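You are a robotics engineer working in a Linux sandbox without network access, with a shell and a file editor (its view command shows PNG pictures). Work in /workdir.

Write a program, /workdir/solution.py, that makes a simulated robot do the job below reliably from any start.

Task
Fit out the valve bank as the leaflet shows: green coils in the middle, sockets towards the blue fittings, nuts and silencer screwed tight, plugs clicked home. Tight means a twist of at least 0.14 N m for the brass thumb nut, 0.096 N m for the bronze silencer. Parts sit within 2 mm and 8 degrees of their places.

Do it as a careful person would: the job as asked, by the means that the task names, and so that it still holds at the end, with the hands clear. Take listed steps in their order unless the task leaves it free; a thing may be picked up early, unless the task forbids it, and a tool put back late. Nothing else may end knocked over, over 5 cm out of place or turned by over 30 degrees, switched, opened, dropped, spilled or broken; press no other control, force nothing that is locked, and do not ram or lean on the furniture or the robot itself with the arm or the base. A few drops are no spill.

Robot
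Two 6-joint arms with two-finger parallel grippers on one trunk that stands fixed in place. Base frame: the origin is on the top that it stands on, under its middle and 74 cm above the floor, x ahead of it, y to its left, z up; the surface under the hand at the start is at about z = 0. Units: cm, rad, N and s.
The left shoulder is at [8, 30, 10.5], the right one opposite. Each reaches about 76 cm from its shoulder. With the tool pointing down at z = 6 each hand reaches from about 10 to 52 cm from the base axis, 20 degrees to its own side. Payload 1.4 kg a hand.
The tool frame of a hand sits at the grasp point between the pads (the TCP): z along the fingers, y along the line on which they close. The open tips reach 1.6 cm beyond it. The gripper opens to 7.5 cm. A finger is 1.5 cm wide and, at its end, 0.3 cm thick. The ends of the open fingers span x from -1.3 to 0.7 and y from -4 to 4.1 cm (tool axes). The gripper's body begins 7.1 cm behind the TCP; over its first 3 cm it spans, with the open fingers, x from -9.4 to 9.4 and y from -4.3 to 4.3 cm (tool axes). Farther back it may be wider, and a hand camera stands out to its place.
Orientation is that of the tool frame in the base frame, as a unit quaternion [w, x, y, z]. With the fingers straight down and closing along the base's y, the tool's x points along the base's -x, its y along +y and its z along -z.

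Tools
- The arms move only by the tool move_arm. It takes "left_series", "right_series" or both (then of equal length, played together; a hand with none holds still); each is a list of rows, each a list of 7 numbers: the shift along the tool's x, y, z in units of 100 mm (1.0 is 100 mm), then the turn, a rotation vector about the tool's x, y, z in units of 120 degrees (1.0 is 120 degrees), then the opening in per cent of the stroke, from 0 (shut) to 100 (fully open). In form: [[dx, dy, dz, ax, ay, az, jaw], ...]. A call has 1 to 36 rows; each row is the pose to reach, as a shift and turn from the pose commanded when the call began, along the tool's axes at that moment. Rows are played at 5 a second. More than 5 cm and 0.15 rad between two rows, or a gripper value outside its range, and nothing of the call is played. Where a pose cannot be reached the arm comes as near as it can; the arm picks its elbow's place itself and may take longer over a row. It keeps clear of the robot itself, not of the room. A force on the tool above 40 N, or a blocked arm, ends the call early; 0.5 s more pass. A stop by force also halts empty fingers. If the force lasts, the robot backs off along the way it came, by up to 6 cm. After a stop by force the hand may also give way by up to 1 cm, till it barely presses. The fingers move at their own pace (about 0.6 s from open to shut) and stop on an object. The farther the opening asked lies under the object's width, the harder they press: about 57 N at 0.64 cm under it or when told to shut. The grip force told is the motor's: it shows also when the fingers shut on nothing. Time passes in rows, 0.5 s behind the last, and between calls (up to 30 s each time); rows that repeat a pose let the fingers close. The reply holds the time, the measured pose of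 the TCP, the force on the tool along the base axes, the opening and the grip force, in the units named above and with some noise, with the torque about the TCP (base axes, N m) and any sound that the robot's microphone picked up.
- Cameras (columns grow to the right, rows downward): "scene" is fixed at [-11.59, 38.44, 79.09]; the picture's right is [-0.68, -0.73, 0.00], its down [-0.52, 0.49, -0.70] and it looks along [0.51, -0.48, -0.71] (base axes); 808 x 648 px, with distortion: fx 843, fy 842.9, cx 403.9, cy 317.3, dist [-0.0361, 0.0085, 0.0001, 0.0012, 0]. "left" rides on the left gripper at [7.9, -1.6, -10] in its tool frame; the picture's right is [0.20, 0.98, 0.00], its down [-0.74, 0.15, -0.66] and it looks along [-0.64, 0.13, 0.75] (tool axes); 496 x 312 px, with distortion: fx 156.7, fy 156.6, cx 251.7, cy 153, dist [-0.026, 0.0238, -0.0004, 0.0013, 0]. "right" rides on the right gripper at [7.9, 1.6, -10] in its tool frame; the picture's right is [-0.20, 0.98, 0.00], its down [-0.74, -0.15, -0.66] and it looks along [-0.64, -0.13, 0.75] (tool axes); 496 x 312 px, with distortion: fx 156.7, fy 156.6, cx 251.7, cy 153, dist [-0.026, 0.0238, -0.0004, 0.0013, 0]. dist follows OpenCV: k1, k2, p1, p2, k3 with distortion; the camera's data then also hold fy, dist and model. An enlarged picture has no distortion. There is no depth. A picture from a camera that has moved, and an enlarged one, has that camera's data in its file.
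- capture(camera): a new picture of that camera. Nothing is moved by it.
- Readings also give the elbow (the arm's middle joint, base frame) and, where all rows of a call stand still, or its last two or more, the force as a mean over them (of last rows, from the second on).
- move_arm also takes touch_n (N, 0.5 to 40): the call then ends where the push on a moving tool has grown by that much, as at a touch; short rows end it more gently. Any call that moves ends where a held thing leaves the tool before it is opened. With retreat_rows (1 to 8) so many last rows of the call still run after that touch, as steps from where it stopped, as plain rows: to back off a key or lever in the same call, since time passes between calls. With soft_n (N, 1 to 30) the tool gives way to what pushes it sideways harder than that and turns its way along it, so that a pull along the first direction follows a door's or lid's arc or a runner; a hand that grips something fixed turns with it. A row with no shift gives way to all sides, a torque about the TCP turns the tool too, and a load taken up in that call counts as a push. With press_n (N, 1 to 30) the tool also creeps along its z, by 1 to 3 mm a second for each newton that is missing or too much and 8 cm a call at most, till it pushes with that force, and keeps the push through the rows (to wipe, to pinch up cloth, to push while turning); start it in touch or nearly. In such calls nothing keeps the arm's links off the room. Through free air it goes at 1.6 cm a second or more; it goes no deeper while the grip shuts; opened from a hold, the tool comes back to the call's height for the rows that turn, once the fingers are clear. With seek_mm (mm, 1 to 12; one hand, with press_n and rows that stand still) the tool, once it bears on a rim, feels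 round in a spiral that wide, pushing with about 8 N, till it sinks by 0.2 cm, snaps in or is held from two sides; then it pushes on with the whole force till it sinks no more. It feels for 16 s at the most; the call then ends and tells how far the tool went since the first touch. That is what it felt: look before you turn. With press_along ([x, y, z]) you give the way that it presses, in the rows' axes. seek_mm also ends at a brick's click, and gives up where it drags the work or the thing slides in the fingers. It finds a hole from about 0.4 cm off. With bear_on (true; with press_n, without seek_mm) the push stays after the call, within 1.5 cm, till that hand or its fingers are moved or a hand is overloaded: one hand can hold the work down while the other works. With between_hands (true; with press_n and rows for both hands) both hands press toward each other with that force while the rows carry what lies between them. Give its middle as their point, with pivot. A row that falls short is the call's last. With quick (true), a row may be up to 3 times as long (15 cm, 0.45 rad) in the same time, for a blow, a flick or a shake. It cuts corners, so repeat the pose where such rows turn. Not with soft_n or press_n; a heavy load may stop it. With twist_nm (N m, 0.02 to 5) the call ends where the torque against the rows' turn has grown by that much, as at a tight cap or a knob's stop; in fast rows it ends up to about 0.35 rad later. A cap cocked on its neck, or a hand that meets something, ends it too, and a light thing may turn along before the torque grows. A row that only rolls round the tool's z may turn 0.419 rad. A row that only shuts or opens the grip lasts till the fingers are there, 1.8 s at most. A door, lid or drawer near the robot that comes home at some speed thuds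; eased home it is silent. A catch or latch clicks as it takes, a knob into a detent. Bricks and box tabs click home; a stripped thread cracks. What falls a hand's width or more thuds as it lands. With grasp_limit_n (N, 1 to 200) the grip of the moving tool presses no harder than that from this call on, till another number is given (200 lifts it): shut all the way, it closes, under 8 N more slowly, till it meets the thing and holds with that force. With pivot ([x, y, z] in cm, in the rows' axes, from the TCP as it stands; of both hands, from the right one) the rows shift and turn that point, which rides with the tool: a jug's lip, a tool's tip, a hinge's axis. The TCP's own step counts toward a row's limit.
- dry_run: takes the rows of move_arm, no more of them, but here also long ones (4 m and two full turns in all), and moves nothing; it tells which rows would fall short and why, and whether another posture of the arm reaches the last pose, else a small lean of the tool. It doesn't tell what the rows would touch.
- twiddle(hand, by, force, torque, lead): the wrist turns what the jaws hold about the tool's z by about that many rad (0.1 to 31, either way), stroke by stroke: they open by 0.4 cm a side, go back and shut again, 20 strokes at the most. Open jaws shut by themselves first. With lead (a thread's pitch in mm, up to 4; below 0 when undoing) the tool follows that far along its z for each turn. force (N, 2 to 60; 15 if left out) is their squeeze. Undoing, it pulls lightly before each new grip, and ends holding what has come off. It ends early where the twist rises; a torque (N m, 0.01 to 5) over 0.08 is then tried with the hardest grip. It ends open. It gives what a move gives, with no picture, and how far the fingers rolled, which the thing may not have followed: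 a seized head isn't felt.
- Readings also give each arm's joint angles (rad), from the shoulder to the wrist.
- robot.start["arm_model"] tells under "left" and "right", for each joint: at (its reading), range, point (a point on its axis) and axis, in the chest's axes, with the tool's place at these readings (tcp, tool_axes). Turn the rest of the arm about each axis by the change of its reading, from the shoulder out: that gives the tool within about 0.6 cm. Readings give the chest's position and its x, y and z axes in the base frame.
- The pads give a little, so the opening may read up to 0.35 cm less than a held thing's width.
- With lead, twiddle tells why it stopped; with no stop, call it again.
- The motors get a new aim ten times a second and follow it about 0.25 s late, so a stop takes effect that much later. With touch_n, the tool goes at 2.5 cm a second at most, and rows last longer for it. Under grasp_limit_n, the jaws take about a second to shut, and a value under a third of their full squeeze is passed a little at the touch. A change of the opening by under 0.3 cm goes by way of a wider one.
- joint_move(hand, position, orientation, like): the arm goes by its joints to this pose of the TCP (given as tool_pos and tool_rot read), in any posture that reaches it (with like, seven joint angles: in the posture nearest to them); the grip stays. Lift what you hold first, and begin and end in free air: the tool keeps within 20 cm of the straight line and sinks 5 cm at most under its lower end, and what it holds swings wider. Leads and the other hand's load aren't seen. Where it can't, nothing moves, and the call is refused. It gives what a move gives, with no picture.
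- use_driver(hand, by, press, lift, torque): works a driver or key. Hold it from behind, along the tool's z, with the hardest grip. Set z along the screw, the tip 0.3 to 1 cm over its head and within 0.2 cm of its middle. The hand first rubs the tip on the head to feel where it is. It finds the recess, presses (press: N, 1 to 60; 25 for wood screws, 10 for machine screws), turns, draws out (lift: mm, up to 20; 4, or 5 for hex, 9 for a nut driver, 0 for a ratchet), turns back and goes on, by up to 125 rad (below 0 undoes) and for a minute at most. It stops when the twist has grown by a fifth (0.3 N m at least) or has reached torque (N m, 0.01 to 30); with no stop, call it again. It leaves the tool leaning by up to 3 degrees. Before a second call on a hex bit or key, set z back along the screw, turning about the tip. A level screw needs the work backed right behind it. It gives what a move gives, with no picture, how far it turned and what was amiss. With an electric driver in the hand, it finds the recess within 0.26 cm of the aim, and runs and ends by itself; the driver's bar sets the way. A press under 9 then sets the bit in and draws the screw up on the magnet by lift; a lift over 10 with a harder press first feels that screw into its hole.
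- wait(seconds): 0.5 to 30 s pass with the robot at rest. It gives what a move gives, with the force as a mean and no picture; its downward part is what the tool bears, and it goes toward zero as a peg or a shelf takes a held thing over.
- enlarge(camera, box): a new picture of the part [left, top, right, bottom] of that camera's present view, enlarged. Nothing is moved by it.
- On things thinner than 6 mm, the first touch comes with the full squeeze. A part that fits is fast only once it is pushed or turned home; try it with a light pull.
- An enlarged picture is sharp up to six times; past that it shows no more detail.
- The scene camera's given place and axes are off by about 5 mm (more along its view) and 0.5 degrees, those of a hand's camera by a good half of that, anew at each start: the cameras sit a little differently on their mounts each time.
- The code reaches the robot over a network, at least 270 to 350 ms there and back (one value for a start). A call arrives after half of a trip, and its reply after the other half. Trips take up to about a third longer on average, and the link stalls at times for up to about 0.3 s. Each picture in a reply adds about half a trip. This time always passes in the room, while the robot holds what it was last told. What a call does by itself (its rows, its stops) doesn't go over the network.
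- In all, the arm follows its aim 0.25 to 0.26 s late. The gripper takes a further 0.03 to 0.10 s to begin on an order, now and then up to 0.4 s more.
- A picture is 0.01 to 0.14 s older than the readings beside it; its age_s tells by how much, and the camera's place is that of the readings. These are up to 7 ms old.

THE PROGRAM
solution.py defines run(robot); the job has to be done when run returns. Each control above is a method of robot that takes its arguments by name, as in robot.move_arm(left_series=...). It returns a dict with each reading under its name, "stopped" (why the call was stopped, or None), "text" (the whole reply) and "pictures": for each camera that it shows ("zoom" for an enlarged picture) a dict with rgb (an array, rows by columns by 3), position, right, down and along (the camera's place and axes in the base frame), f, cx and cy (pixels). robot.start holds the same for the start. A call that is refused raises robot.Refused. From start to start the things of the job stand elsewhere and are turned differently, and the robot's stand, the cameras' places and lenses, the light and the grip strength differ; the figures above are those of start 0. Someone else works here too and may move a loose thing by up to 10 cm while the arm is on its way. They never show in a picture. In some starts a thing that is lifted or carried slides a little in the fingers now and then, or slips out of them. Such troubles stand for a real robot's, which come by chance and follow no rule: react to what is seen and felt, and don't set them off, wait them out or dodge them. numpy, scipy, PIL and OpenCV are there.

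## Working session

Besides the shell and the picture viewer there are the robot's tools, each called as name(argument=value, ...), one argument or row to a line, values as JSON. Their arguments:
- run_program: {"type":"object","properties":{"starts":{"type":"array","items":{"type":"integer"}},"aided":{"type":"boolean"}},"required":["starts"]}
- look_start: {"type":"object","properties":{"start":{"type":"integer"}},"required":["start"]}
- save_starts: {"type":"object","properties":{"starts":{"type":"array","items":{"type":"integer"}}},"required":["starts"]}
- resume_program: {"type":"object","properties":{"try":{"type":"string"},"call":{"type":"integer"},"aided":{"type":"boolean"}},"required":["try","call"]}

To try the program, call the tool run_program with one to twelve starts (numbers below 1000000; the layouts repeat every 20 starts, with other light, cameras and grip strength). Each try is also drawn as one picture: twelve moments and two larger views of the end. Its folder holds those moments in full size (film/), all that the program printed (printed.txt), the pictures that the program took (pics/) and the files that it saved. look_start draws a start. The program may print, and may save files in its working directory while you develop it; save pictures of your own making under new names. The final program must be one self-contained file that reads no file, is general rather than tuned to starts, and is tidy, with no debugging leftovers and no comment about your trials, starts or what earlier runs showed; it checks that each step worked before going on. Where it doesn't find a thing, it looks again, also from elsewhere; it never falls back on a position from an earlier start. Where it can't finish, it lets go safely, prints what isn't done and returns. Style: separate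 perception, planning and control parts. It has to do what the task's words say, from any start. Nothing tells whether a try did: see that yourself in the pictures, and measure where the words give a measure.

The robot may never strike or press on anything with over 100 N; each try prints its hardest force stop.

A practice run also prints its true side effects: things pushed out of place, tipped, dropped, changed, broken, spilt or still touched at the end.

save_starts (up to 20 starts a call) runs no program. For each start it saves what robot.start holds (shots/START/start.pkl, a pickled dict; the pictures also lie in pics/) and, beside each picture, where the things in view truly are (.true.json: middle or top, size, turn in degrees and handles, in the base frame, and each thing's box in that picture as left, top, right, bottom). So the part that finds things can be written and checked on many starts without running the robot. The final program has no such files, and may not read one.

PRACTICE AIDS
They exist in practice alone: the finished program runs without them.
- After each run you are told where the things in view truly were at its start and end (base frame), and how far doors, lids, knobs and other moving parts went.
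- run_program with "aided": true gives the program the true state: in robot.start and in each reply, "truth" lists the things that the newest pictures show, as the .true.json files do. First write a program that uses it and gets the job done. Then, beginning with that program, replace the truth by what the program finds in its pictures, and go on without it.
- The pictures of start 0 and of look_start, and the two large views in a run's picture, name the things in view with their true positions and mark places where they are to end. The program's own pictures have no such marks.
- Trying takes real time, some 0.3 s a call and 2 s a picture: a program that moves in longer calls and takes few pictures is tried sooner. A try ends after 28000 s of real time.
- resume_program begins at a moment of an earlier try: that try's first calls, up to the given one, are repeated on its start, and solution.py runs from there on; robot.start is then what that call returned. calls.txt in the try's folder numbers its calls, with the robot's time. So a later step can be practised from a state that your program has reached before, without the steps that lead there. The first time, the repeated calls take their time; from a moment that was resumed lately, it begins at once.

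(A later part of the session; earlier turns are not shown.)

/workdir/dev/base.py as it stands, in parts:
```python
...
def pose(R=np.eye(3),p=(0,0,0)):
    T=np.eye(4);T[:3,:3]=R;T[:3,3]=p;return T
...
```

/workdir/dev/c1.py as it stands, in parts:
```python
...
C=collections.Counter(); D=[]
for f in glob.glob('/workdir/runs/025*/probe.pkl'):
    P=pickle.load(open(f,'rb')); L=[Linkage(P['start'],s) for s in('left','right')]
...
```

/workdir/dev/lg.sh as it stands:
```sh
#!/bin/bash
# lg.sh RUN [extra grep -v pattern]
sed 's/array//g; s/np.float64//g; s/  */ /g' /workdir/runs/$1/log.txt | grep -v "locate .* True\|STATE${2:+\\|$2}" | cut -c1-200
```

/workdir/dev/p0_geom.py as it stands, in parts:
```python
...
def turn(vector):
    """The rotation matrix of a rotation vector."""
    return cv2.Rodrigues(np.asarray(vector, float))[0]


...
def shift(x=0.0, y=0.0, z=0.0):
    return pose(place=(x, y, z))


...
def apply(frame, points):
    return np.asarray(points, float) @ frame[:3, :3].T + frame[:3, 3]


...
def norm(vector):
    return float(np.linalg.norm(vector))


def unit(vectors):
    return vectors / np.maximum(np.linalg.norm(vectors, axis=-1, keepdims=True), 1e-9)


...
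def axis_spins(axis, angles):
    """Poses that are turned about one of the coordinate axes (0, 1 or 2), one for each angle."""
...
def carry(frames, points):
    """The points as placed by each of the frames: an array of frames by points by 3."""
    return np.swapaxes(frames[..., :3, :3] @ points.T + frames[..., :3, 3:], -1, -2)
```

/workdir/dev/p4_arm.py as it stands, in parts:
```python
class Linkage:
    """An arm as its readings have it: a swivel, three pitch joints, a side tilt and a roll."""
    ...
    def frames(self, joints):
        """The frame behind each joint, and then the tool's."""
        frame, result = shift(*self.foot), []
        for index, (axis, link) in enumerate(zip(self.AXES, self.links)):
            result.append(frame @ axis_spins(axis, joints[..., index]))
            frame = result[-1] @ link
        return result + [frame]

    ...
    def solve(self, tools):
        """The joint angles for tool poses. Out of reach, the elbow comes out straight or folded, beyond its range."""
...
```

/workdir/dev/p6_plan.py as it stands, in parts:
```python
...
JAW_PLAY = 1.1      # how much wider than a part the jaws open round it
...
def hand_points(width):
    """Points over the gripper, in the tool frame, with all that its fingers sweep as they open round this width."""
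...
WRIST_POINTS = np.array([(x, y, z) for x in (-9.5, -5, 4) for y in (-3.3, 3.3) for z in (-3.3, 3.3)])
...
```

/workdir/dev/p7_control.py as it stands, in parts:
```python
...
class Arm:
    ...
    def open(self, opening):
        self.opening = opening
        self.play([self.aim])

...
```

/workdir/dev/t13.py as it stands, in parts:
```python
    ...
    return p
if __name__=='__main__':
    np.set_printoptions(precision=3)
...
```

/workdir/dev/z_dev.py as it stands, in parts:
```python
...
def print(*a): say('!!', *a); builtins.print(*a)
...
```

```bash
cd /workdir/dev; cat > c2.py <<'EOF'
from lib import *
D,start,park=pickle.load(open('probe.pkl','rb')); LK=[Linkage(start,s) for s in('left','right')]
rng=np.random.default_rng(0); S=[]
for i,Q,jaw,b,info,why in D:
    if b is not None and 'meet' in why and info[0]>-.1: S.append((i,b,jaw,1+('other' in why)))
    if len(Q) and (b is None or 'meet' in why):
        for q in Q[-2:]: S.append((i,q,jaw,0))
side=np.array([s[0] for s in S]); Q=np.array([s[1] for s in S]); W=np.array([s[2] for s in S])*.075; lab=np.array([s[3] for s in S])
# mirror the left arm on to the right
Q[side==0]*=(-1,1,1,1,-1,-1); L=LK[1]; F=np.array(L.frames(Q)); O=np.array(LK[0].frames(park[0])); N=len(Q)
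fixed=np.broadcast_to(shift(*L.foot),(N,4,4)); trunk=np.broadcast_to(np.eye(4),(N,4,4))
FR={'base':[fixed,np.broadcast_to(shift(*LK[0].foot),(N,4,4))],'trunk':[trunk]}
for k in range(7): FR[k]=[F[k]]+([np.broadcast_to(O[k],(N,4,4))] if k<3 else [])
def seg(p,a,b):
    d=b-a; t=np.clip(np.sum((p-a)*d,-1)/np.maximum(np.sum(d*d,-1),1e-9),0,1); return np.linalg.norm(p-a-t[...,None]*d,axis=-1),t
def place(Fs,p): return (Fs[...,:3,:3]@p[...,None])[...,0]+Fs[...,:3,3]
def model(hand,body,rows=slice(None),grad=False):
    # hand: (frame, x,y,z,r, jawside); body: (frame, a(3), b(3), r)
    n=len(Q[rows]); P=np.array([place(FR[h[0]][0][rows],np.array(h[1:4])+np.outer(W[rows]/2*h[5],Y)) for h in hand]); R=np.array([h[4] for h in hand])
    caps=[(j,Fs[rows]) for j,b in enumerate(body) for Fs in FR[b[0]]]
    A=np.array([place(Fs,np.array(body[j][1:4])) for j,Fs in caps]);B=np.array([place(Fs,np.array(body[j][4:7])) for j,Fs in caps])
    d,t=seg(P[:,None],A[None],B[None]); d=d-R[:,None,None]-np.array([body[j][7] for j,_ in caps])[None,:,None]
    k=d.reshape(-1,n).argmin(0); hi,ci=np.divmod(k,len(caps)); r=np.arange(n); dd=d[hi,ci,r]
    if not grad: return dd,hi,np.array([j for j,_ in caps])[ci],ci
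    t=t[hi,ci,r][:,None]; u=unit(P[hi,r]-A[ci,r]*(1-t)-B[ci,r]*t); J=np.zeros((n,4*len(hand)+7*len(body)))
    for h in range(len(hand)):
        m=hi==h; J[m,4*h:4*h+3]=np.einsum('ni,nij->nj',u[m],FR[hand[h][0]][0][rows][m,:3,:3]); J[m,4*h+3]=-1
    for c,(j,Fs) in enumerate(caps):
        m=ci==c; v=np.einsum('ni,nij->nj',u[m],Fs[m,:3,:3]); o=4*len(hand)+7*j; J[m,o:o+3]=-v*(1-t[m]); J[m,o+3:o+6]=-v*t[m]; J[m,o+6]=-1
    return dd,J
def fit(hand,body,its=25,free=None):
    x0=np.r_[np.ravel([h[1:5] for h in hand]),np.ravel([b[1:] for b in body])].astype(float); x=x0.copy()
    def un(x): return [(h[0],*x[4*i:4*i+4],h[5]) for i,h in enumerate(hand)],[(b[0],*x[4*len(hand)+7*j:][:7]) for j,b in enumerate(body)]
    pr=np.full(len(x),.1)
    for j in range(len(body)): pr[4*len(hand)+7*j+np.array([1,4])]=1e3
    for it in range(its):
        d,J=model(*un(x),grad=True); w=np.where(lab>0,1,d<0)/(1+(d/max(2*.85**it,.4))**2)
        x-=np.linalg.solve(J.T@(J*w[:,None])+np.diag(pr+3),J.T@(w*d)+pr*(x-x0))
    return un(x)
def report(hand,body):
    d,hi,bi,ci=model(hand,body); print('boundary pct',np.percentile(d[lab>0],[1,5,25,50,75,95,99,100]),'free<0',np.mean(d[lab==0]<-.2),d[lab==0].min())
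    for i,h in enumerate(hand): m=(hi==i)&(lab>0); print('H',h[0],np.array(h[1:]),m.sum(),'%.2f'%np.sqrt(np.mean(d[m]**2)) if m.any() else '')
    for i,h in enumerate(body): m=(bi==i)&(lab>0); print('B',h[0],np.array(h[1:]),m.sum(),(m&(lab==2)).sum(),'%.2f'%np.sqrt(np.mean(d[m]**2)) if m.any() else '')
    return d,hi,bi
if __name__=='__main__':
    hand=[(6,7.9,1.6,-10,2.5,0),(6,7.9,3,-10,2,0),(6,7.9,0,-10,2,0),(6,4,1,-12,2,0),(6,-4.4,0,-9,4,0),(6,-4.4,0,-16,3.5,0),(6,-7,3,-7.5,2,0),(6,-7,-3,-7.5,2,0),(6,-1.5,3,-7.5,2,0),(6,-1.5,-3,-7.5,2,0),(4,0,0,0,3.5,0),(3,0,0,0,3.5,0)]
    for s in(1,-1): hand+=[(6,0,.3*s,1.2,.5,s),(6,-.5,.5*s,-1.5,.8,s),(6,-2,1*s,-4.5,1.5,s)]
    body=[('base',0,0,-10,0,0,-5,4.5),(0,0,0,-3,2,0,0,4.5),(1,0,0,0,0,0,26,3.3),('trunk',0,0,0,0,0,40,3),('trunk',0,0,0,0,0,3,6)]
    hand,body=fit(hand,body); d,hi,bi=report(hand,body); pickle.dump((hand,body),open('caps.pkl','wb'))
    for n in np.argsort(-d*(lab>0))[:25]: print(side[n],lab[n],'%.1f'%d[n],Q[n],F[6][n,:3,3],hi[n],bi[n])
EOF
time python3 c2.py
```

```text
boundary pct [-2.01 -0.94 -0.2   0.04  0.36  1.42  2.28  5.23] free<0 0.03665966386554622 -3.8475593278980806
H 6 [  9.4    1.56 -11.37   0.98   0.  ] 376 0.33
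H 6 [  8.62   2.89 -11.13   1.06   0.  ] 350 0.45
H 6 [  8.27   0.99 -11.44   1.07   0.  ] 60 0.44
H 6 [  6.03   1.06 -11.42   1.61   0.  ] 14 0.44
H 6 [-5.27  0.51 -8.67  4.94  0.  ] 31 1.05
H 6 [ -3.65  -0.06 -15.46   3.71   0.  ] 11 0.31
H 6 [-7.1   4.39 -6.    2.79  0.  ] 429 0.73
H 6 [-5.78 -3.37 -6.56  3.99  0.  ] 222 0.74
H 6 [-0.79  3.8  -4.27  3.12  0.  ] 517 0.68
H 6 [-0.47 -4.62 -4.84  2.43  0.  ] 308 0.74
H 4 [0.01 0.03 0.28 3.28 0.  ] 0 
H 3 [-2.67  0.54 -1.33  6.02  0.  ] 31 1.28
H 6 [0.13 0.53 0.93 0.98 1.  ] 349 1.02
H 6 [-0.38  0.69 -1.48  0.95  1.  ] 0 
H 6 [-2.07  0.95 -4.45  2.02  1.  ] 15 0.30
H 6 [-0.72 -0.58  0.59  1.32 -1.  ] 182 1.15
H 6 [ 0.12 -0.7  -1.29  1.38 -1.  ] 86 0.67
H 6 [-1.62 -1.28 -5.91  2.14 -1.  ] 9 0.68
B base [ -4.63  -0.   -12.47  -4.19   0.   -12.48  12.91] 870 37 1.06
B 0 [-0.4   0.   -2.96  0.59  0.   -1.11  5.67] 720 72 0.56
B 1 [ 1.04 -0.01  2.56 -2.92  0.   25.68  3.67] 665 70 0.43
B trunk [ 3.36  0.    0.7  -9.35  0.   37.82  1.49] 448 0 0.59
B trunk [ 0.82 -0.    0.32 -0.77 -0.    5.46  4.74] 287 0 0.69
0 1 5.2 [ 1.2   0.34  1.53  1.39 -0.58 -1.69] [12.57  2.52  4.43] 6 4
1 2 4.3 [ 1.47  0.67  1.02  1.    0.59 -1.15] [23.68 18.68 10.4 ] 4 1
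1 2 3.2 [1.49 0.77 0.67 1.36 0.74 0.96] [18.58 19.74 11.05] 11 2
1 2 3.1 [1.45 0.82 0.65 1.3  0.74 0.18] [22.41 18.18 10.49] 11 2
0 1 3.0 [ 1.42  0.18  1.53  1.63 -0.2  -1.26] [10.6  -5.03  9.13] 6 3
0 1 3.0 [ 1.25  0.89  0.68  1.58 -0.44  0.9 ] [10.68 15.6   6.01] 12 0
1 1 2.8 [ 1.19 -0.37  2.12  1.39 -0.04  0.85] [  7.74 -15.15   6.83] 9 1
1 1 2.7 [ 2.08 -0.25  1.95  1.34  0.15  0.93] [ -4.81 -12.67   8.42] 6 3
1 1 2.6 [ 1.37  0.29  1.73  0.48 -0.09  1.17] [ 9.59 15.13  4.9 ] 12 0
1 1 2.6 [ 1.42  0.4   1.49  0.62 -0.05  0.14] [11.71 16.48  5.04] 12 0
0 1 2.5 [1.49 0.55 1.11 1.3  0.22 1.55] [ 9.06 15.2   6.49] 12 0
1 1 2.5 [ 1.37  0.5   1.3   1.1  -0.26  1.34] [ 6.61 14.33  6.06] 12 0
0 1 2.5 [ 1.41  0.75  0.82  1.58 -0.    1.62] [ 8.86 15.47  6.11] 12 0
0 1 2.5 [ 1.62  0.24  1.23  1.44  0.02 -0.77] [ 7.74  5.91 14.4 ] 6 3
0 1 2.5 [ 1.62  0.5   1.08  1.52  0.   -0.72] [7.22 7.54 9.15] 8 3
1 1 2.4 [-0.89 -0.26  2.08  1.52  0.43  1.35] [ 12.25 -42.74   6.24] 9 1
0 1 2.4 [-1.18  0.01  1.95  1.56 -0.04 -0.98] [  8.7  -44.62   5.75] 12 0
0 1 2.4 [1.41 0.77 0.76 1.61 0.   1.37] [ 8.84 14.81  6.49] 12 0
1 1 2.4 [ 1.41 -0.35  2.12  1.37 -0.   -0.79] [ 11.44 -16.09   6.25] 12 0
0 1 2.4 [ 2.03 -0.24  1.79  1.59  0.   -0.06] [ -1.15 -15.    12.54] 11 3
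0 1 2.4 [ 1.92 -0.25  1.96  1.43 -0.    0.67] [ -2.41 -14.92   8.6 ] 11 3
0 1 2.4 [-1.58 -0.32  2.09  1.41  0.14  1.07] [  7.3  -45.29   6.21] 15 0
1 1 2.4 [ 1.38  0.87  0.63  1.67 -0.23  0.9 ] [ 7.11 14.53  6.69] 8 0
0 1 2.4 [-1.82 -0.42  2.13  1.44 -0.    1.26] [  6.36 -45.38   7.19] 15 0
0 1 2.4 [ 1.54  0.39  1.24  1.5  -0.07 -0.9 ] [9.56 4.52 9.14] 6 3
real	0m5.263s
user	0m4.408s
sys	0m0.826s
```

```bash
cd /workdir/dev; sed -i 's/    for j in range(len(body)): pr\[4\*len(hand)+7\*j+np.array(\[1,4\])\]=1e3/    pass/' c2.py; cat > c3.py <<'EOF'
from c2 import *
hand=[(6,9.4,1.6,-11.4,1.5,0),(6,8.6,2.9,-11,1.5,0),(6,8.3,0,-11.4,1.5,0),(6,5,1,-11.4,2,0),(6,-4.4,0,-9,4,0),(6,-4.4,0,-16,3.5,0),(6,-7,4,-7,2,0),(6,-7,-4,-7,2,0),(6,-1.5,4,-7,2,0),(6,-1.5,-4,-7,2,0),(6,-1.5,2,-7,2,1),(6,-1.5,-2,-7,2,-1),(6,-7,2,-7,2,1),(6,-7,-2,-7,2,-1),(4,0,0,0,3.5,0),(3,0,0,0,3.5,0),(3,-4,0,0,3.5,0),(3,-4,0,7,3.5,0)]
for s in(1,-1): hand+=[(6,0,.3*s,1.2,.5,s),(6,-.5,.5*s,-1.5,.8,s),(6,-2,1*s,-4.5,1.5,s)]
body=[('base',0,-9,-10,0,9,-10,6),('base',0,0,-10,0,0,-5,6),(0,0,0,-3,2,0,0,5),(1,0,0,0,0,0,26,3.3),(1,0,-2,0,0,2,0,4),(1,0,-2,26,0,2,26,4),('trunk',0,0,0,0,0,40,2),('trunk',0,0,0,0,0,5,5)]
hand,body=fit(hand,body,40); d,hi,bi=report(hand,body); pickle.dump((hand,body),open('caps.pkl','wb'))
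for n in np.argsort(-d*(lab>0))[:10]: print(side[n],lab[n],'%.1f'%d[n],Q[n],F[6][n,:3,3],W[n],hi[n],bi[n])
for n in np.argsort(d)[:10]: print(side[n],lab[n],'%.1f'%d[n],Q[n],F[6][n,:3,3],W[n],hi[n],bi[n])
EOF
time python3 c3.py
```

```text
boundary pct [-1.08 -0.58 -0.16  0.05  0.28  1.01  1.72  5.22] free<0 0.021218487394957984 -1.822671407350724
H 6 [  9.61   1.31 -11.15   0.53   0.  ] 342 0.19
H 6 [  8.62   2.69 -11.09   0.87   0.  ] 349 0.23
H 6 [  8.33   1.27 -11.57   1.18   0.  ] 56 0.25
H 6 [  6.94   1.18 -10.42   1.21   0.  ] 43 0.33
H 6 [-5.79  0.38 -8.75  4.11  0.  ] 23 0.51
H 6 [ -4.27   0.07 -15.27   3.28   0.  ] 10 0.27
H 6 [-7.61  4.67 -6.12  2.03  0.  ] 356 0.58
H 6 [-7.22 -4.45 -6.05  2.2   0.  ] 140 0.47
H 6 [-1.07  3.73 -5.1   2.94  0.  ] 512 0.53
H 6 [-1.09 -4.22 -5.59  2.6   0.  ] 328 0.40
H 6 [-1.54  1.13 -7.17  1.73  1.  ] 19 0.20
H 6 [-0.37 -1.41 -6.18  1.51 -1.  ] 17 0.12
H 6 [-8.06  0.96 -6.73  1.62  1.  ] 24 0.82
H 6 [-7.95 -1.28 -6.97  1.49 -1.  ] 7 0.32
H 4 [ 0.09 -0.01 -0.53  3.19  0.  ] 14 0.18
H 3 [ 0.46  1.1  -0.04  3.99  0.  ] 3 0.06
H 3 [-5.1   0.26  0.66  4.18  0.  ] 12 0.68
H 3 [-6.88  0.75  7.13  2.64  0.  ] 46 0.48
H 6 [ 0.83  1.36  1.71 -0.27  1.  ] 273 0.79
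H 6 [ 1.12  0.93 -0.97 -0.13  1.  ] 41 0.37
H 6 [-3.68  0.59 -2.62  1.17  1.  ] 59 0.61
H 6 [-0.05 -1.11  0.69  0.8  -1.  ] 285 0.73
H 6 [ 0.14 -0.84 -2.36  0.55 -1.  ] 12 0.32
H 6 [-2.57 -0.18 -3.11  1.63 -1.  ] 19 0.36
B base [ 0.56 -8.3  -7.2   0.8   8.18 -7.2   3.61] 697 12 0.69
B base [-0.76  0.24 -9.95 -0.36 -0.39 -4.69  5.22] 4 0 0.08
B 0 [-0.12 -0.09 -2.87  2.29  0.23 -0.49  4.54] 801 4 0.38
B 1 [ 1.18 -0.34  2.54 -2.86  0.53 25.59  3.77] 608 81 0.30
B 1 [-0.95 -2.52  0.   -0.42  1.92 -0.05  3.55] 132 70 0.51
B 1 [-0.53 -2.5  25.83  0.    2.   26.    4.31] 12 12 0.26
B trunk [ 3.38  0.18  0.74 -9.41 -0.4  37.55  1.78] 415 0 0.52
B trunk [ 2.11  0.5   1.15 -0.35  0.06  7.36  3.95] 321 0 0.65
0 1 5.2 [ 1.2   0.34  1.53  1.39 -0.58 -1.69] [12.57  2.52  4.43] 3.75 6 7
0 1 3.1 [ 1.42  0.18  1.53  1.63 -0.2  -1.26] [10.6  -5.03  9.13] 2.25 12 6
0 1 2.8 [ 1.62  0.24  1.23  1.44  0.02 -0.77] [ 7.74  5.91 14.4 ] 7.5 8 6
0 1 2.6 [ 1.62  0.5   1.08  1.52  0.   -0.72] [7.22 7.54 9.15] 3.75 8 6
1 1 2.4 [ 1.59  0.38  1.17  1.57  0.   -0.89] [ 8.82  4.93 11.57] 2.25 6 6
1 1 2.4 [ 1.38  0.87  0.63  1.67 -0.23  0.9 ] [ 7.11 14.53  6.69] 2.25 6 4
0 1 2.4 [ 1.49  0.06  1.63  0.94 -0.34 -0.82] [ 6.46  8.01 11.52] 2.25 8 6
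1 2 2.3 [ 1.47  0.67  1.02  1.    0.59 -1.15] [23.68 18.68 10.4 ] 3.75 17 3
0 1 2.3 [ 1.54  0.39  1.24  1.5  -0.07 -0.9 ] [9.56 4.52 9.14] 7.5 20 7
1 1 2.3 [ 1.54 -0.05  1.75  1.37  0.   -1.13] [10.83 -4.65  9.33] 3.75 12 6
0 1 -1.9 [ 1.7   0.14  1.59  1.27  0.3  -1.26] [10.55  3.4  10.6 ] 7.5 6 6
1 0 -1.8 [ 1.23  0.25  1.93  1.09 -0.43  1.4 ] [ 4.53 -1.94  1.29] 2.25 18 7
0 1 -1.8 [-0.93 -0.28  2.23  1.37  0.5   1.7 ] [ 11.28 -44.01   2.77] 7.5 21 0
0 0 -1.8 [1.53 0.43 1.52 0.64 0.28 2.02] [ 9.06 20.93  5.35] 2.25 21 0
0 1 -1.7 [ 1.33  0.22  1.64  1.49 -0.18  0.89] [ 5.71 -4.51  7.  ] 7.5 18 7
1 1 -1.6 [-1.48 -0.33  2.2   1.27 -0.    0.93] [ 10.91 -44.47   4.03] 7.5 21 0
0 1 -1.5 [-0.97 -0.24  2.16  1.4  -0.01 -1.4 ] [ 10.66 -44.21   4.01] 7.5 18 0
0 1 -1.5 [ 1.85  0.48  1.45  1.17  0.66 -0.73] [8.47 7.35 6.37] 2.25 8 7
0 1 -1.5 [-2.02 -0.14  2.17  1.36 -0.15  1.36] [  5.95 -45.88   3.27] 7.5 21 0
1 1 -1.5 [ 1.18  1.05  0.77  1.53 -0.81  0.79] [ 9.31 15.17  1.94] 7.5 18 0
real	0m16.462s
user	0m12.931s
sys	0m3.423s
```

```bash
cd /workdir/dev; cat > c4.py <<'EOF'
from c2 import *
import c2
if len(sys.argv)>1: W[:]=7.5
SG=np.array(list(itertools.product((-1,1),repeat=3)),float)
U=np.array([p for p in itertools.product((-1,-.33,.33,1),repeat=3) if (np.abs(p)==1).sum()>=2])
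def boxpts(b,rows):
    p=apply(pose(turn(b[7:10]),b[1:4]),U*b[4:7])[None]+np.outer(W[rows]/2*b[10],Y)[:,None]
    Fs=FR[b[0]][0][rows]; return np.einsum('nij,nkj->nki',Fs[:,:3,:3],p)+Fs[:,None,:3,3]
def sdf(b,Fs,P):
    T=Fs@pose(turn(b[7:10]),b[1:4]); q=np.abs(np.einsum('nij,nki->nkj',T[:,:3,:3],P-T[:,None,:3,3]))-b[4:7]
    return (np.linalg.norm(np.maximum(q,0),axis=-1)+np.minimum(q.max(-1),0)).min(1)
def pair(h,b,k,rows): return sdf(b,FR[b[0]][k][rows],boxpts(h,rows))
def allp(hand,body):
    keys=[(i,j,k) for i in range(len(hand)) for j in range(len(body)) for k in range(len(FR[body[j][0]]))]; PP=[boxpts(h,slice(None)) for h in hand]
    d=np.array([sdf(body[j],FR[body[j][0]][k],PP[i]) for i,j,k in keys]); return d.min(0),np.array(keys)[d.argmin(0)]
def fitb(hand,body,mg,its):
    B=hand+body; x0=np.r_[np.ravel([b[1:10] for b in B]),mg].astype(float); x=x0.copy(); nh=len(hand)
    un=lambda x:[[b[0],*x[9*i:9*i+9],b[10]] for i,b in enumerate(B)]
    pr=np.r_[np.tile([.3]*6+[30]*3,len(B)),.1]
    for it in range(its):
        C=un(x); d,key=allp(C[:nh],C[nh:]); J=np.zeros((N,len(x))); J[:,-1]=-1; e=d-x[-1]; w=np.where(lab>0,1,e<0)/(1+(e/max(1.5*.8**it,.25))**2)
        for i,j,k in np.unique(key,axis=0):
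            rows=np.flatnonzero((key==(i,j,k)).all(1)&(w>0))
            if not len(rows): continue
            for o in(i,nh+j):
                for c in range(9):
                    y=x.copy(); y[9*o+c]+=1e-3; C=un(y); J[rows,9*o+c]=(pair(C[i],C[nh+j],k,rows)-d[rows])/1e-3
        x-=np.linalg.solve(J.T@(J*w[:,None])+np.diag(pr*11),J.T@(w*e)+pr*(x-x0))
    C=un(x); d,key=allp(C[:nh],C[nh:]); d=d-x[-1]
    print('margin',x[-1],'boundary pct',np.percentile(d[lab>0],[1,5,25,50,75,95,99,100]),'free<0',np.mean(d[lab==0]<-.2),d[lab==0].min())
    for i,b in enumerate(C): m=(lab>0)&(key[:,0]==i if i<nh else key[:,1]==i-nh); print(b[0],np.array(b[1:]),m.sum(),'%.2f'%np.sqrt(np.mean(d[m]**2)) if m.any() else '')
    return C[:nh],C[nh:],x[-1],d,key
hand=[[6,8.4,1.6,-10.8,1.3,2,1.3,0,0,0,0],[6,4,.8,-11,4,1.5,1.3,0,0,0,0],[6,-4.4,0,-8,4,4.7,1.5,0,0,0,0],[6,-4.4,0,-13,3,3,5,0,0,0,0],[3,-3,0,3,5,3,6,0,0,0,0]]
for s in(1,-1): hand+=[[6,-2.8,1.2*s,-5,3.8,1.2,1.5,0,0,0,s],[6,0,.4*s,-1,.7,.4,2.6,0,0,0,s]]
body=[['base',0,0,-7.2,3.6,10,3.3,0,0,0,0],[0,1,0,-1,4.5,4,4,0,0,0,0],[1,-.8,0,13,3,3,16,0,-.17,0,0],['trunk',-3,0,19,1.3,1.3,20,0,-.33,0,0],['trunk',1,0,4,4,4,5,0,0,0,0]]
hand,body,mg,d,key=fitb(hand,body,.8,14); pickle.dump((hand,body,mg),open('boxes%d.pkl'%len(sys.argv),'wb'))
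for n in np.argsort(-d*(lab>0))[:6]: print(side[n],lab[n],'%.1f'%d[n],Q[n],F[6][n,:3,3],W[n],key[n])
EOF
time (python3 c4.py > /tmp/a.txt & python3 c4.py 1 > /tmp/b.txt; wait); cat /tmp/a.txt /tmp/b.txt
```

```text
margin -0.9287634143547749 boundary pct [-0.95 -0.53 -0.12  0.05  0.31  0.95  1.48  4.29] free<0 0.01911764705882353 -1.286048728477267
6 [  8.61   2.11 -11.18   1.69   1.22   1.27   0.09   0.12  -0.18   0.  ] 710 0.25
6 [  3.95   0.79 -11.66   4.06   1.41   1.78   0.02   0.04   0.05   0.  ] 107 0.25
6 [-4.44  0.01 -6.57  4.98  6.69  1.98 -0.01 -0.02  0.    0.  ] 993 0.43
6 [ -4.83   0.07 -12.97   2.69   3.21   4.96  -0.06   0.01  -0.03   0.  ] 20 0.26
3 [-3.5   0.18  3.83  5.42  2.94  6.66  0.04 -0.06  0.01  0.  ] 75 0.35
6 [-2.78  0.91 -4.15  3.73  1.76  1.86 -0.03 -0.03  0.04  1.  ] 211 0.63
6 [-0.32  0.89 -0.72  1.36  1.25  2.25  0.08 -0.07 -0.05  1.  ] 434 0.62
6 [-2.5  -1.31 -4.28  3.69  1.29  2.07  0.03 -0.04 -0.04 -1.  ] 180 0.48
6 [-0.23 -0.81 -0.47  1.04  1.36  2.13  0.    0.04  0.03 -1.  ] 260 0.61
base [ 0.04  0.05 -6.47  4.22 11.18  2.62 -0.    0.02  0.01  0.  ] 723 0.63
0 [ 1.27 -0.21 -0.49  3.93  4.73  4.23 -0.04  0.08 -0.04  0.  ] 185 0.45
1 [-0.38 -0.58 12.66  3.55  3.5  16.42  0.06 -0.12 -0.11  0.  ] 1343 0.35
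trunk [-2.13 -0.45 19.22  1.06  3.28 20.07  0.02 -0.39 -0.03  0.  ] 583 0.37
trunk [0.6  0.44 3.93 3.69 3.61 4.86 0.04 0.09 0.05 0.  ] 156 0.62
0 1 4.3 [ 1.2   0.34  1.53  1.39 -0.58 -1.69] [12.57  2.52  4.43] 3.75 [5 4 0]
0 1 2.8 [ 1.42  0.18  1.53  1.63 -0.2  -1.26] [10.6  -5.03  9.13] 2.25 [2 3 0]
1 1 2.1 [1.49 0.63 1.12 1.39 0.   1.78] [ 5.17 13.54  3.29] 2.25 [2 0 1]
1 1 2.1 [1.45 0.75 0.8  1.59 0.   1.32] [ 7.29 14.28  6.45] 2.25 [6 0 1]
0 1 2.0 [1.52 0.56 1.2  1.24 0.26 1.52] [ 8.12 14.08  3.56] 2.25 [5 0 1]
1 1 2.0 [-1.41 -0.18  2.18  1.33 -0.07 -1.59] [  5.25 -46.1    2.17] 2.25 [5 0 0]
margin -0.9446107002865737 boundary pct [-0.71 -0.39 -0.11  0.02  0.22  0.61  1.07  4.55] free<0 0.0125 -1.1003072675894874
6 [  8.68   2.05 -11.12   1.63   1.23   1.37   0.1    0.14  -0.16   0.  ] 698 0.25
6 [  3.75   0.81 -11.66   4.37   1.42   1.83   0.02   0.04   0.05   0.  ] 104 0.23
6 [-5.36 -0.18 -7.1   4.55  6.46  2.06 -0.02 -0.02  0.05  0.  ] 397 0.43
6 [ -4.81  -0.14 -12.99   2.79   3.2    5.02  -0.05   0.01  -0.01   0.  ] 14 0.22
3 [-3.44  0.26  3.42  5.39  2.93  6.36 -0.04 -0.06 -0.01  0.  ] 78 0.39
6 [-3.2   1.19 -5.22  4.19  1.61  2.05  0.22 -0.04 -0.04  1.  ] 572 0.32
6 [-0.35  0.36 -0.9   1.43  0.83  2.33  0.1  -0.04 -0.04  1.  ] 480 0.44
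6 [-2.73 -1.57 -5.1   3.67  1.17  2.   -0.22 -0.02  0.03 -1.  ] 332 0.25
6 [-0.25 -0.02 -0.94  1.33  1.07  2.24 -0.06  0.    0.02 -1.  ] 315 0.33
base [ 0.19 -0.09 -6.49  4.1  11.05  2.96  0.01  0.06  0.    0.  ] 767 0.35
0 [ 1.48 -0.27 -0.65  4.22  4.57  4.02 -0.04 -0.03 -0.    0.  ] 206 0.43
1 [-0.51 -0.68 12.83  3.49  3.48 16.29  0.06 -0.13 -0.08  0.  ] 1280 0.27
trunk [-2.21 -0.41 19.07  1.08  3.08 20.16  0.02 -0.4  -0.05  0.  ] 603 0.35
trunk [ 0.66  0.15  3.73  3.74  3.35  4.69 -0.02  0.04 -0.03  0.  ] 134 0.51
0 1 4.6 [ 1.2   0.34  1.53  1.39 -0.58 -1.69] [12.57  2.52  4.43] 7.5 [6 3 0]
0 1 2.0 [ 1.42  0.18  1.53  1.63 -0.2  -1.26] [10.6  -5.03  9.13] 7.5 [2 3 0]
0 1 2.0 [ 1.62  0.24  1.23  1.44  0.02 -0.77] [ 7.74  5.91 14.4 ] 7.5 [2 3 0]
0 1 1.9 [ 1.34 -0.13  1.9   0.83 -0.41 -0.99] [10.44  3.61  9.66] 7.5 [6 4 0]
0 1 1.7 [ 1.49  0.06  1.63  0.94 -0.34 -0.82] [ 6.46  8.01 11.52] 7.5 [5 3 0]
0 2 1.7 [ 1.56  0.47  0.69  1.21  0.19 -0.66] [12.41 20.77 25.03] 7.5 [2 2 1]
real	2m4.736s
user	4m3.863s
sys	0m1.719s
```

```bash
cd /workdir/dev; cat > c5.py <<'EOF'
from c2 import *
from scipy.optimize import least_squares
T=F[6]; wr=T@shift(*-L.tip)@axis_spins(2,-Q[:,5])
def pts(cam):
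    hp=hand_points(7.5-JAW_PLAY); hp=np.vstack([hp[:-15],cam]); return np.concatenate([carry(T,hp),carry(wr,WRIST_POINTS)],axis=1)
def parts(x):
    P=pts([(x[7],x[8],-11),(x[9],x[10],-11),(x[11],x[12],-11),(4,1,-11),(-9.4,-4.3,-10),(-9.4,4.3,-10)])
    a,b,z=P[...,0]-6,np.abs(np.abs(P[...,1])-30),P[...,2]
    up=np.einsum('nij,nki->nkj',F[1][:,:3,:3],P-F[1][:,None,:3,3])
    own=P[...,1]<0
    post=np.where(own,np.hypot(np.hypot(a,b),np.maximum(z-x[13],0))-x[0],np.hypot(a,b)-x[14])
    arm=np.hypot(np.hypot(up[...,0]-x[15]+x[17]*up[...,2],up[...,1]),np.minimum(up[...,2],0))-x[16]
    q=np.stack([np.abs(a)-x[1],b-x[2],z-x[3]]); box=np.linalg.norm(np.maximum(q,0),axis=0)+np.minimum(q.max(0),0)-x[4]
    return np.array([post.min(1),arm.min(1)+(99 if len(sys.argv)>1 else 0),box.min(1),(np.hypot(P[...,0]-x[5]+x[18]*z,P[...,1])-x[6]).min(1)])
def res(x): d=parts(x).min(0); return np.r_[np.where(lab>0,d,np.minimum(d,0)),.3*(x-x0)]
x0=np.array([6,3,10,6,1,2,5,10.2,1.5,9.5,3.3,9,0,12,6,1,4,.13,.2]); x=least_squares(res,x0,loss='soft_l1',f_scale=.3,max_nfev=14).x; print(x)
d=parts(x); k=d.argmin(0); d=d.min(0)
for j in range(4):
    m=(lab>0)&(k==j)
    if m.any(): print(j,m.sum(),np.percentile(d[m],[1,5,25,50,75,95,99,100]),'low',np.percentile(d[m&(T[:,2,3]<7)],[1,5,25,50,75,95,99,100]))
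EOF
time (python3 c5.py > /tmp/a.txt & python3 c5.py 1 > /tmp/b.txt; wait); cat /tmp/a.txt /tmp/b.txt
```

```text
[ 6.   11.21 18.21 13.58 -7.42  8.34  0.56 10.36  1.41  9.62  3.5   6.59 -0.63 10.01  3.73  0.07  4.7   0.11 -0.17]
0 213 [-1.43 -1.19 -0.25  0.16  0.71  2.21  3.01  3.37] low [-1.41 -1.2  -0.28  0.08  0.46  1.87  2.97  3.19]
1 1248 [-0.63 -0.42 -0.14  0.02  0.18  0.51  1.4   5.51] low [-0.56 -0.4  -0.1   0.06  0.22  0.5   1.01  2.72]
2 814 [-0.72 -0.55 -0.24  0.07  0.4   1.45  2.55  3.74] low [-0.72 -0.55 -0.22  0.07  0.38  1.21  2.2   3.25]
3 715 [-0.49 -0.38 -0.1   0.21  0.75  2.6   4.45  6.5 ] low [-0.47 -0.37 -0.12  0.18  0.64  1.86  3.01  4.96]
[ 6.5   5.29 12.22  7.82 -1.49  7.54  0.66 10.29  1.74  9.78  2.91  6.38  0.57 11.81  3.74  1.    4.    0.13  0.24]
0 1407 [-1.39 -0.79 -0.22  0.06  0.43  1.39  2.5   4.56] low [-1.34 -0.6  -0.18  0.1   0.42  1.    2.2   3.4 ]
2 854 [-0.74 -0.56 -0.24  0.07  0.42  1.28  2.15  4.82] low [-0.75 -0.56 -0.22  0.07  0.39  1.09  2.07  3.03]
3 729 [-0.59 -0.52 -0.26  0.1   0.68  1.73  3.05  4.29] low [-0.57 -0.5  -0.3   0.05  0.66  1.8   3.02  4.29]
real	1m7.358s
user	1m47.394s
sys	0m18.098s
```

```bash
cd /workdir; for r in 022_start5 023_start12 023_start3 023_start8 023_start9; do echo $r; grep SeatCloseup runs/$r/log.txt | sed 's/array//g; s/  */ /g' | awk '{print}' | python3 -c "
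import sys,re
o=[]
for l in sys.stdin:
    k=l.split()[4]; n=re.findall(r'-?\d+\.\d*',l); o.append('%s:%s/%s'%(k[:3],n[7] if len(n)>7 else '?',n[4]))
print(' '.join(o))"; done; cd dev; ./lg.sh 023_start12 | sed -n 1,400p | grep -n "plug" | head -60
```

```text
022_start5
bla:-0.04/0.82 gre:-0.01/0.81 gre:-0.04/0.76 bla:-0.03/0.78 nut:0.01/0.75 nut:-0./0.76 nut:0.01/0.79 nut:0.02/0.75 plu:0.02/0.58 plu:-0.01/0.69 plu:0.04/0.6 plu:-0.01/0.66 sil:-0.02/0.61
023_start12
bla:0.04/0.79 gre:0.02/0.74 gre:0.04/0.71 bla:0.03/0.72 nut:0.09/0.73 nut:0.03/0.78 nut:0.04/0.83 nut:0.02/0.83 plu:-0.06/0.67 plu:0.1/0.8 plu:0.13/0.72 plu:-0.11/0.67 sil:0.1/0.59
023_start3
bla:0.06/0.8 gre:0.04/0.79 gre:0.03/0.76 bla:0.08/0.79 nut:0.09/0.71 nut:0.07/0.73 nut:0.06/0.78 nut:0.03/0.79 plu:0.24/0.75 plu:0.02/0.68 plu:0.08/0.78 plu:-0.01/0.7 plu:0.1/0.69 sil:0.09/0.57
023_start8
bla:0.06/0.8 gre:0.04/0.76 gre:0.06/0.79 bla:0.09/0.78 nut:0.06/0.73 nut:0.08/0.72 nut:0.07/0.79 nut:0.06/0.77 plu:0.01/0.74 plu:0.11/0.76 plu:0.14/0.76 plu:0.01/0.71 sil:0.14/0.53
023_start9
bla:0.08/0.81 gre:0.05/0.78 gre:0.05/0.8 bla:0.04/0.78 nut:0.07/0.77 nut:0.08/0.77 nut:0.06/0.82 nut:0.07/0.74 plu:0.02/0.75 plu:0.16/0.69 plu:0.11/0.72
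10:26 35 Closeup 9 plug 2 [-10.15 -16.79 0.99] tilt 90 [0.71 0.51] 
11:32 45 Closeup 10 plug 2 [ -8.97 -28.85 1.74] tilt 1 [0.59 0.71] 
12:33 45 Closeup 11 plug 2 [ 20.24 -21.36 1.73] tilt 1 [0.62 0.74] 
13:38 54 Closeup 12 plug 2 [ 8.91 -23.17 3.25] tilt 1 [0.85 0.77] 
197:517 1028 Closeup 56 plug 2 [ 8.86 -23.17 3.28] tilt 1 [0.82 0.83] ('moved', ([-0.04, 0. , 0.03]), ([ 1.65, -0.7 , -0.4 ]))
199:522 1036 HeldCloseup 57 plug 2 [-0.51 0.02 1.3 ] tilt 178 [0.76 0.66] ('moved', ([-0.11, 0.02, 0.05]), ([-0.13, 1.93, -0.43]))
200:522 1036 # picked right plug [ 8.86 -23.17 3.28] lean 1 w 2.03 est [ 8.91 -23.14 5.85] err [ 0.01 0.06 -0.05] tilt 0 yaw 29.0
201:526 1042 HeldCloseup 58 plug 2 [-0.48 0.01 1.25] tilt 176 [0.8 0.7] ('moved', ([ 0.03, -0.01, -0.05]), ([0.21, 1.8 , 0.48]))
203:530 1046 HeldCloseup 59 plug 2 [-0.58 -0.03 1.39] tilt 176 [0.81 0.7 ] ('moved', ([-0.1 , -0.04, 0.14]), ([-0.04, 0.56, -0. ]))
206:537 1057 HeldCloseup 60 plug 2 [-0.59 -0.03 1.41] tilt 176 [0.81 0.67] ('moved', ([-0.02, 0. , 0.02]), ([-0.09, -0.14, 0.02]))
209:542 1067 HeldCloseup 61 plug 2 [-0.51 -0.01 1.27] tilt 176 [0.8 0.59] ('moved', ([ 0.09, 0.02, -0.15]), ([ 0.68, -0.6 , 0.14]))
211:542 1067 # inserted plug 1 est [-1.53 10.35 6.4 ] err [ 0.07 0.05 -0. ] tilt 4 yaw 0.0
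212:547 1072 SeatCloseup 62 plug 2 [-1.48 10.4 6.31] tilt 1 [0.85 0.67] ('moved', ([ 0.01, 0. , -0.06]), ([ 1.27, -0.19, 0.67]))
213:547 1072 # DONE plug 1 (([-1.6, 10.3, 6.4]), 4, 0.0)
217:550 1080 Closeup 63 plug 2 [ 20.18 -21.31 1.78] tilt 0 [0.68 0.75] ('moved', ([-0.06, 0.05, 0.05]), ([0.44, 0.84, 0.33]))
219:557 1092 HeldCloseup 64 plug 2 [-0.3 0.03 1.08] tilt 165 [0.67 0.7 ] ('moved', ([-0.1 , 0.03, -0.03]), ([0.36, 0.2 , 0.03]))
220:557 1092 # picked right plug [ 20.18 -21.31 1.78] lean 15 w 2.02 est [ 20.02 -21.37 4.17] err [0.02 0.03 0.07] tilt 1 yaw -3.0
221:561 1098 HeldCloseup 65 plug 2 [-0.31 0.02 1.1 ] tilt 163 [0.66 0.69] ('moved', ([-0.01, -0.02, 0.03]), ([0.31, 2.14, 0.41]))
223:567 1107 HeldCloseup 66 plug 2 [-0.26 0.04 1.01] tilt 163 [0.66 0.7 ] ('moved', ([ 0.05, 0.02, -0.09]), ([ 0.3 , -0.54, 0.07]))
226:574 1118 HeldCloseup 67 plug 2 [-0.26 0.05 1.01] tilt 163 [0.66 0.7 ] ('moved', ([ 0. , 0.01, -0. ]), ([-0.28, 0.3 , 0.19]))
229:579 1127 HeldCloseup 68 plug 2 [-0.33 0.03 1.08] tilt 163 [0.59 0.61] ('moved', ([-0.07, -0.01, 0.07]), ([-0.2 , -0.11, -0.25]))
231:579 1127 # inserted plug 2 est [-1.49 5.25 6.41] err [0.01 0.05 0.11] tilt 1 yaw 2.0
232:584 1132 SeatCloseup 69 plug 2 [-1.54 5.25 6.47] tilt 1 [0.7 0.8] ('moved', ([-0.06, 0.05, 0.1 ]), ([ 0.79, -0.71, 1.91]))
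233:584 1132 # DONE plug 2 (([-1.5, 5.2, 6.3]), 1, 2.0)
236:587 1140 Closeup 70 plug 2 [ -9. -28.84 1.75] tilt 0 [0.57 0.7 ] ('moved', ([-0.03, 0.02, 0.01]), ([ 0.84, -0.41, -1.46]))
240:589 1144 !! plug 3: the right arm did not get there: it fell short
245:594 1154 !! plug 3: the right arm did not get there: it fell short
249:600 1163 Closeup 71 plug 2 [-10.2 -16.51 1.1 ] tilt 89 [0.75 0.66] ('moved', ([-0.04, 0.28, 0.12]), ([-1.22, 1.34, -0.69]))
251:603 1171 Closeup 72 plug 2 [-10.29 -16.51 1.09] tilt 89 [0.73 0.81] ('moved', ([-0.1 , -0.01, -0.01]), ([0.32, 0.11, 0.3 ]))
255:606 1177 !! plug 3: the right arm did not get there: it fell short
260:611 1187 !! plug 3: the right arm did not get there: it fell short
264:617 1197 Closeup 73 plug 2 [-10.21 -16.49 1.13] tilt 89 [0.72 0.7 ] ('moved', ([0.08, 0.03, 0.04]), ([0.47, 0.02, 0.06]))
266:622 1205 HeldCloseup 74 plug 2 [-0.69 0.07 0.81] tilt 89 [0.71 0.75] ('moved', ([ 0.05, 0.07, -0.15]), ([ 0.01, -0.68, -0.29]))
267:622 1205 # picked right plug [-10.21 -16.49 1.13] lean 1 w 2.04 est [-10.29 -16.54 4.13] err [-0.09 0.06 0.13] tilt 90 yaw 42.0
268:626 1211 HeldCloseup 75 plug 2 [-0.72 0.03 0.88] tilt 88 [0.75 0.74] ('moved', ([-0.04, -0.04, 0.07]), ([ 0.13, -0.94, 0.64]))
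274:633 1226 Closeup 76 plug 2 [ -1.19 -10.38 5.11] tilt 89 [0.75 0.84] ('moved', ([-0.16, -0.06, 0.01]), ([-0.87, 0.03, 0.65]))
276:640 1237 HeldCloseup 77 plug 2 [-0.38 0.05 1.4 ] tilt 138 [0.68 0.75] ('moved', ([ 0.17, 0.05, -0.05]), ([-0.08, 3.41, 0.36]))
277:640 1237 # picked right plug [ -1.19 -10.38 5.11] lean 44 w 2.01 est [ -1.54 -10.55 7.86] err [-0.04 -0.25 -0.04] tilt 90 yaw 19.0
278:644 1245 HeldCloseup 78 plug 2 [-0.4 0.05 1.44] tilt 138 [0.84 0.87] ('moved', ([-0.02, 0. , 0.04]), ([-0.08, 0.07, 0.05]))
284:651 1261 Closeup 79 plug 2 [ -0.97 -10.54 5.91] tilt 2 [0.76 0.81] ('moved', ([ 0.12, -0.23, -0.09]), ([ 0.99, -0.7 , -0.47]))
286:656 1269 HeldCloseup 80 plug 2 [-0.53 0.03 1.41] tilt 178 [0.61 0.69] ('moved', ([-0.14, 0.03, 0.17]), ([0.53, 2.23, 0.33]))
287:656 1269 # picked right plug [ -0.97 -10.54 5.91] lean 2 w 2.0 est [ -0.96 -10.38 8.42] err [0.04 0.02 0.02] tilt 1 yaw -46.0
288:660 1275 HeldCloseup 81 plug 2 [-0.5 0.03 1.35] tilt 176 [0.74 0.74] ('moved', ([ 0.03, 0. , -0.06]), ([-1.03, 2.03, 0.1 ]))
290:665 1282 HeldCloseup 82 plug 2 [-0.5 0.03 1.35] tilt 176 [0.72 0.71] ('moved', ([-0., -0., -0.]), ([-0.06, -0.07, -0.07]))
293:669 1285 HeldCloseup 83 plug 2 [-0.5 0.03 1.34] tilt 176 [0.75 0.72] ('moved', ([-0. , -0. , -0.01]), ([ 0.09, -0.19, -0.02]))
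296:674 1295 HeldCloseup 84 plug 2 [-0.53 0.02 1.38] tilt 176 [0.69 0.63] ('moved', ([-0.03, -0.01, 0.04]), ([-0.19, 0.08, -0.11]))
298:674 1295 # inserted plug 3 est [-1.45 -0.04 6.34] err [0.05 0.06 0.04] tilt 2 yaw -89.0
299:679 1300 SeatCloseup 85 plug 2 [-1.54 0. 6.5 ] tilt 1 [0.68 0.72] ('moved', ([-0.06, 0. , 0.13]), ([0.84, 0.13, 0.93]))
300:679 1300 # DONE plug 3 (([-1.5, -0.1, 6.3]), 2, -89.0)
303:681 1310 !! plug 4: the right arm did not get there: it fell short
308:686 1319 !! plug 4: the right arm did not get there: it fell short
312:691 1328 !! plug 4: the right arm did not get there: it fell short
316:697 1339 Closeup 86 plug 2 [ -9. -28.9 1.7] tilt 0 [0.59 0.74] ('moved', ([ 0.01, -0.06, -0.06]), ([ 0.06, 0.25, -0.18]))
318:699 1343 !! plug 4: the right arm did not get there: it fell short
322:704 1353 !! plug 4: the right arm did not get there: it fell short
326:710 1364 Closeup 87 plug 2 [ -9.02 -28.86 1.73] tilt 1 [0.54 0.69] ('moved', ([-0.02, 0.04, 0.03]), ([ 0.36, 0.88, -0.51]))
329:712 1371 !! plug 4: the right arm did not get there: it fell short
332:719 1385 Closeup 88 plug 2 [ -8.98 -28.6 1.76] tilt 2 [0.58 0.6 ] ('moved', ([0.04, 0.25, 0.03]), ([-2.23, -0.13, 0.21]))
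334:726 1398 HeldCloseup 89 plug 2 [ 0.72 -0.06 1.54] tilt 130 [0.73 0.67] ('moved', ([ 0.13, -0.06, 0.04]), ([ 0.67, 4.98, -0.38]))
335:726 1398 # picked left plug [ -8.98 -28.6 1.76] lean 47 w 2.02 est [ -9.19 -28.58 4.07] err [-0.09 0.22 -0.03] tilt 1 yaw -107.0
```

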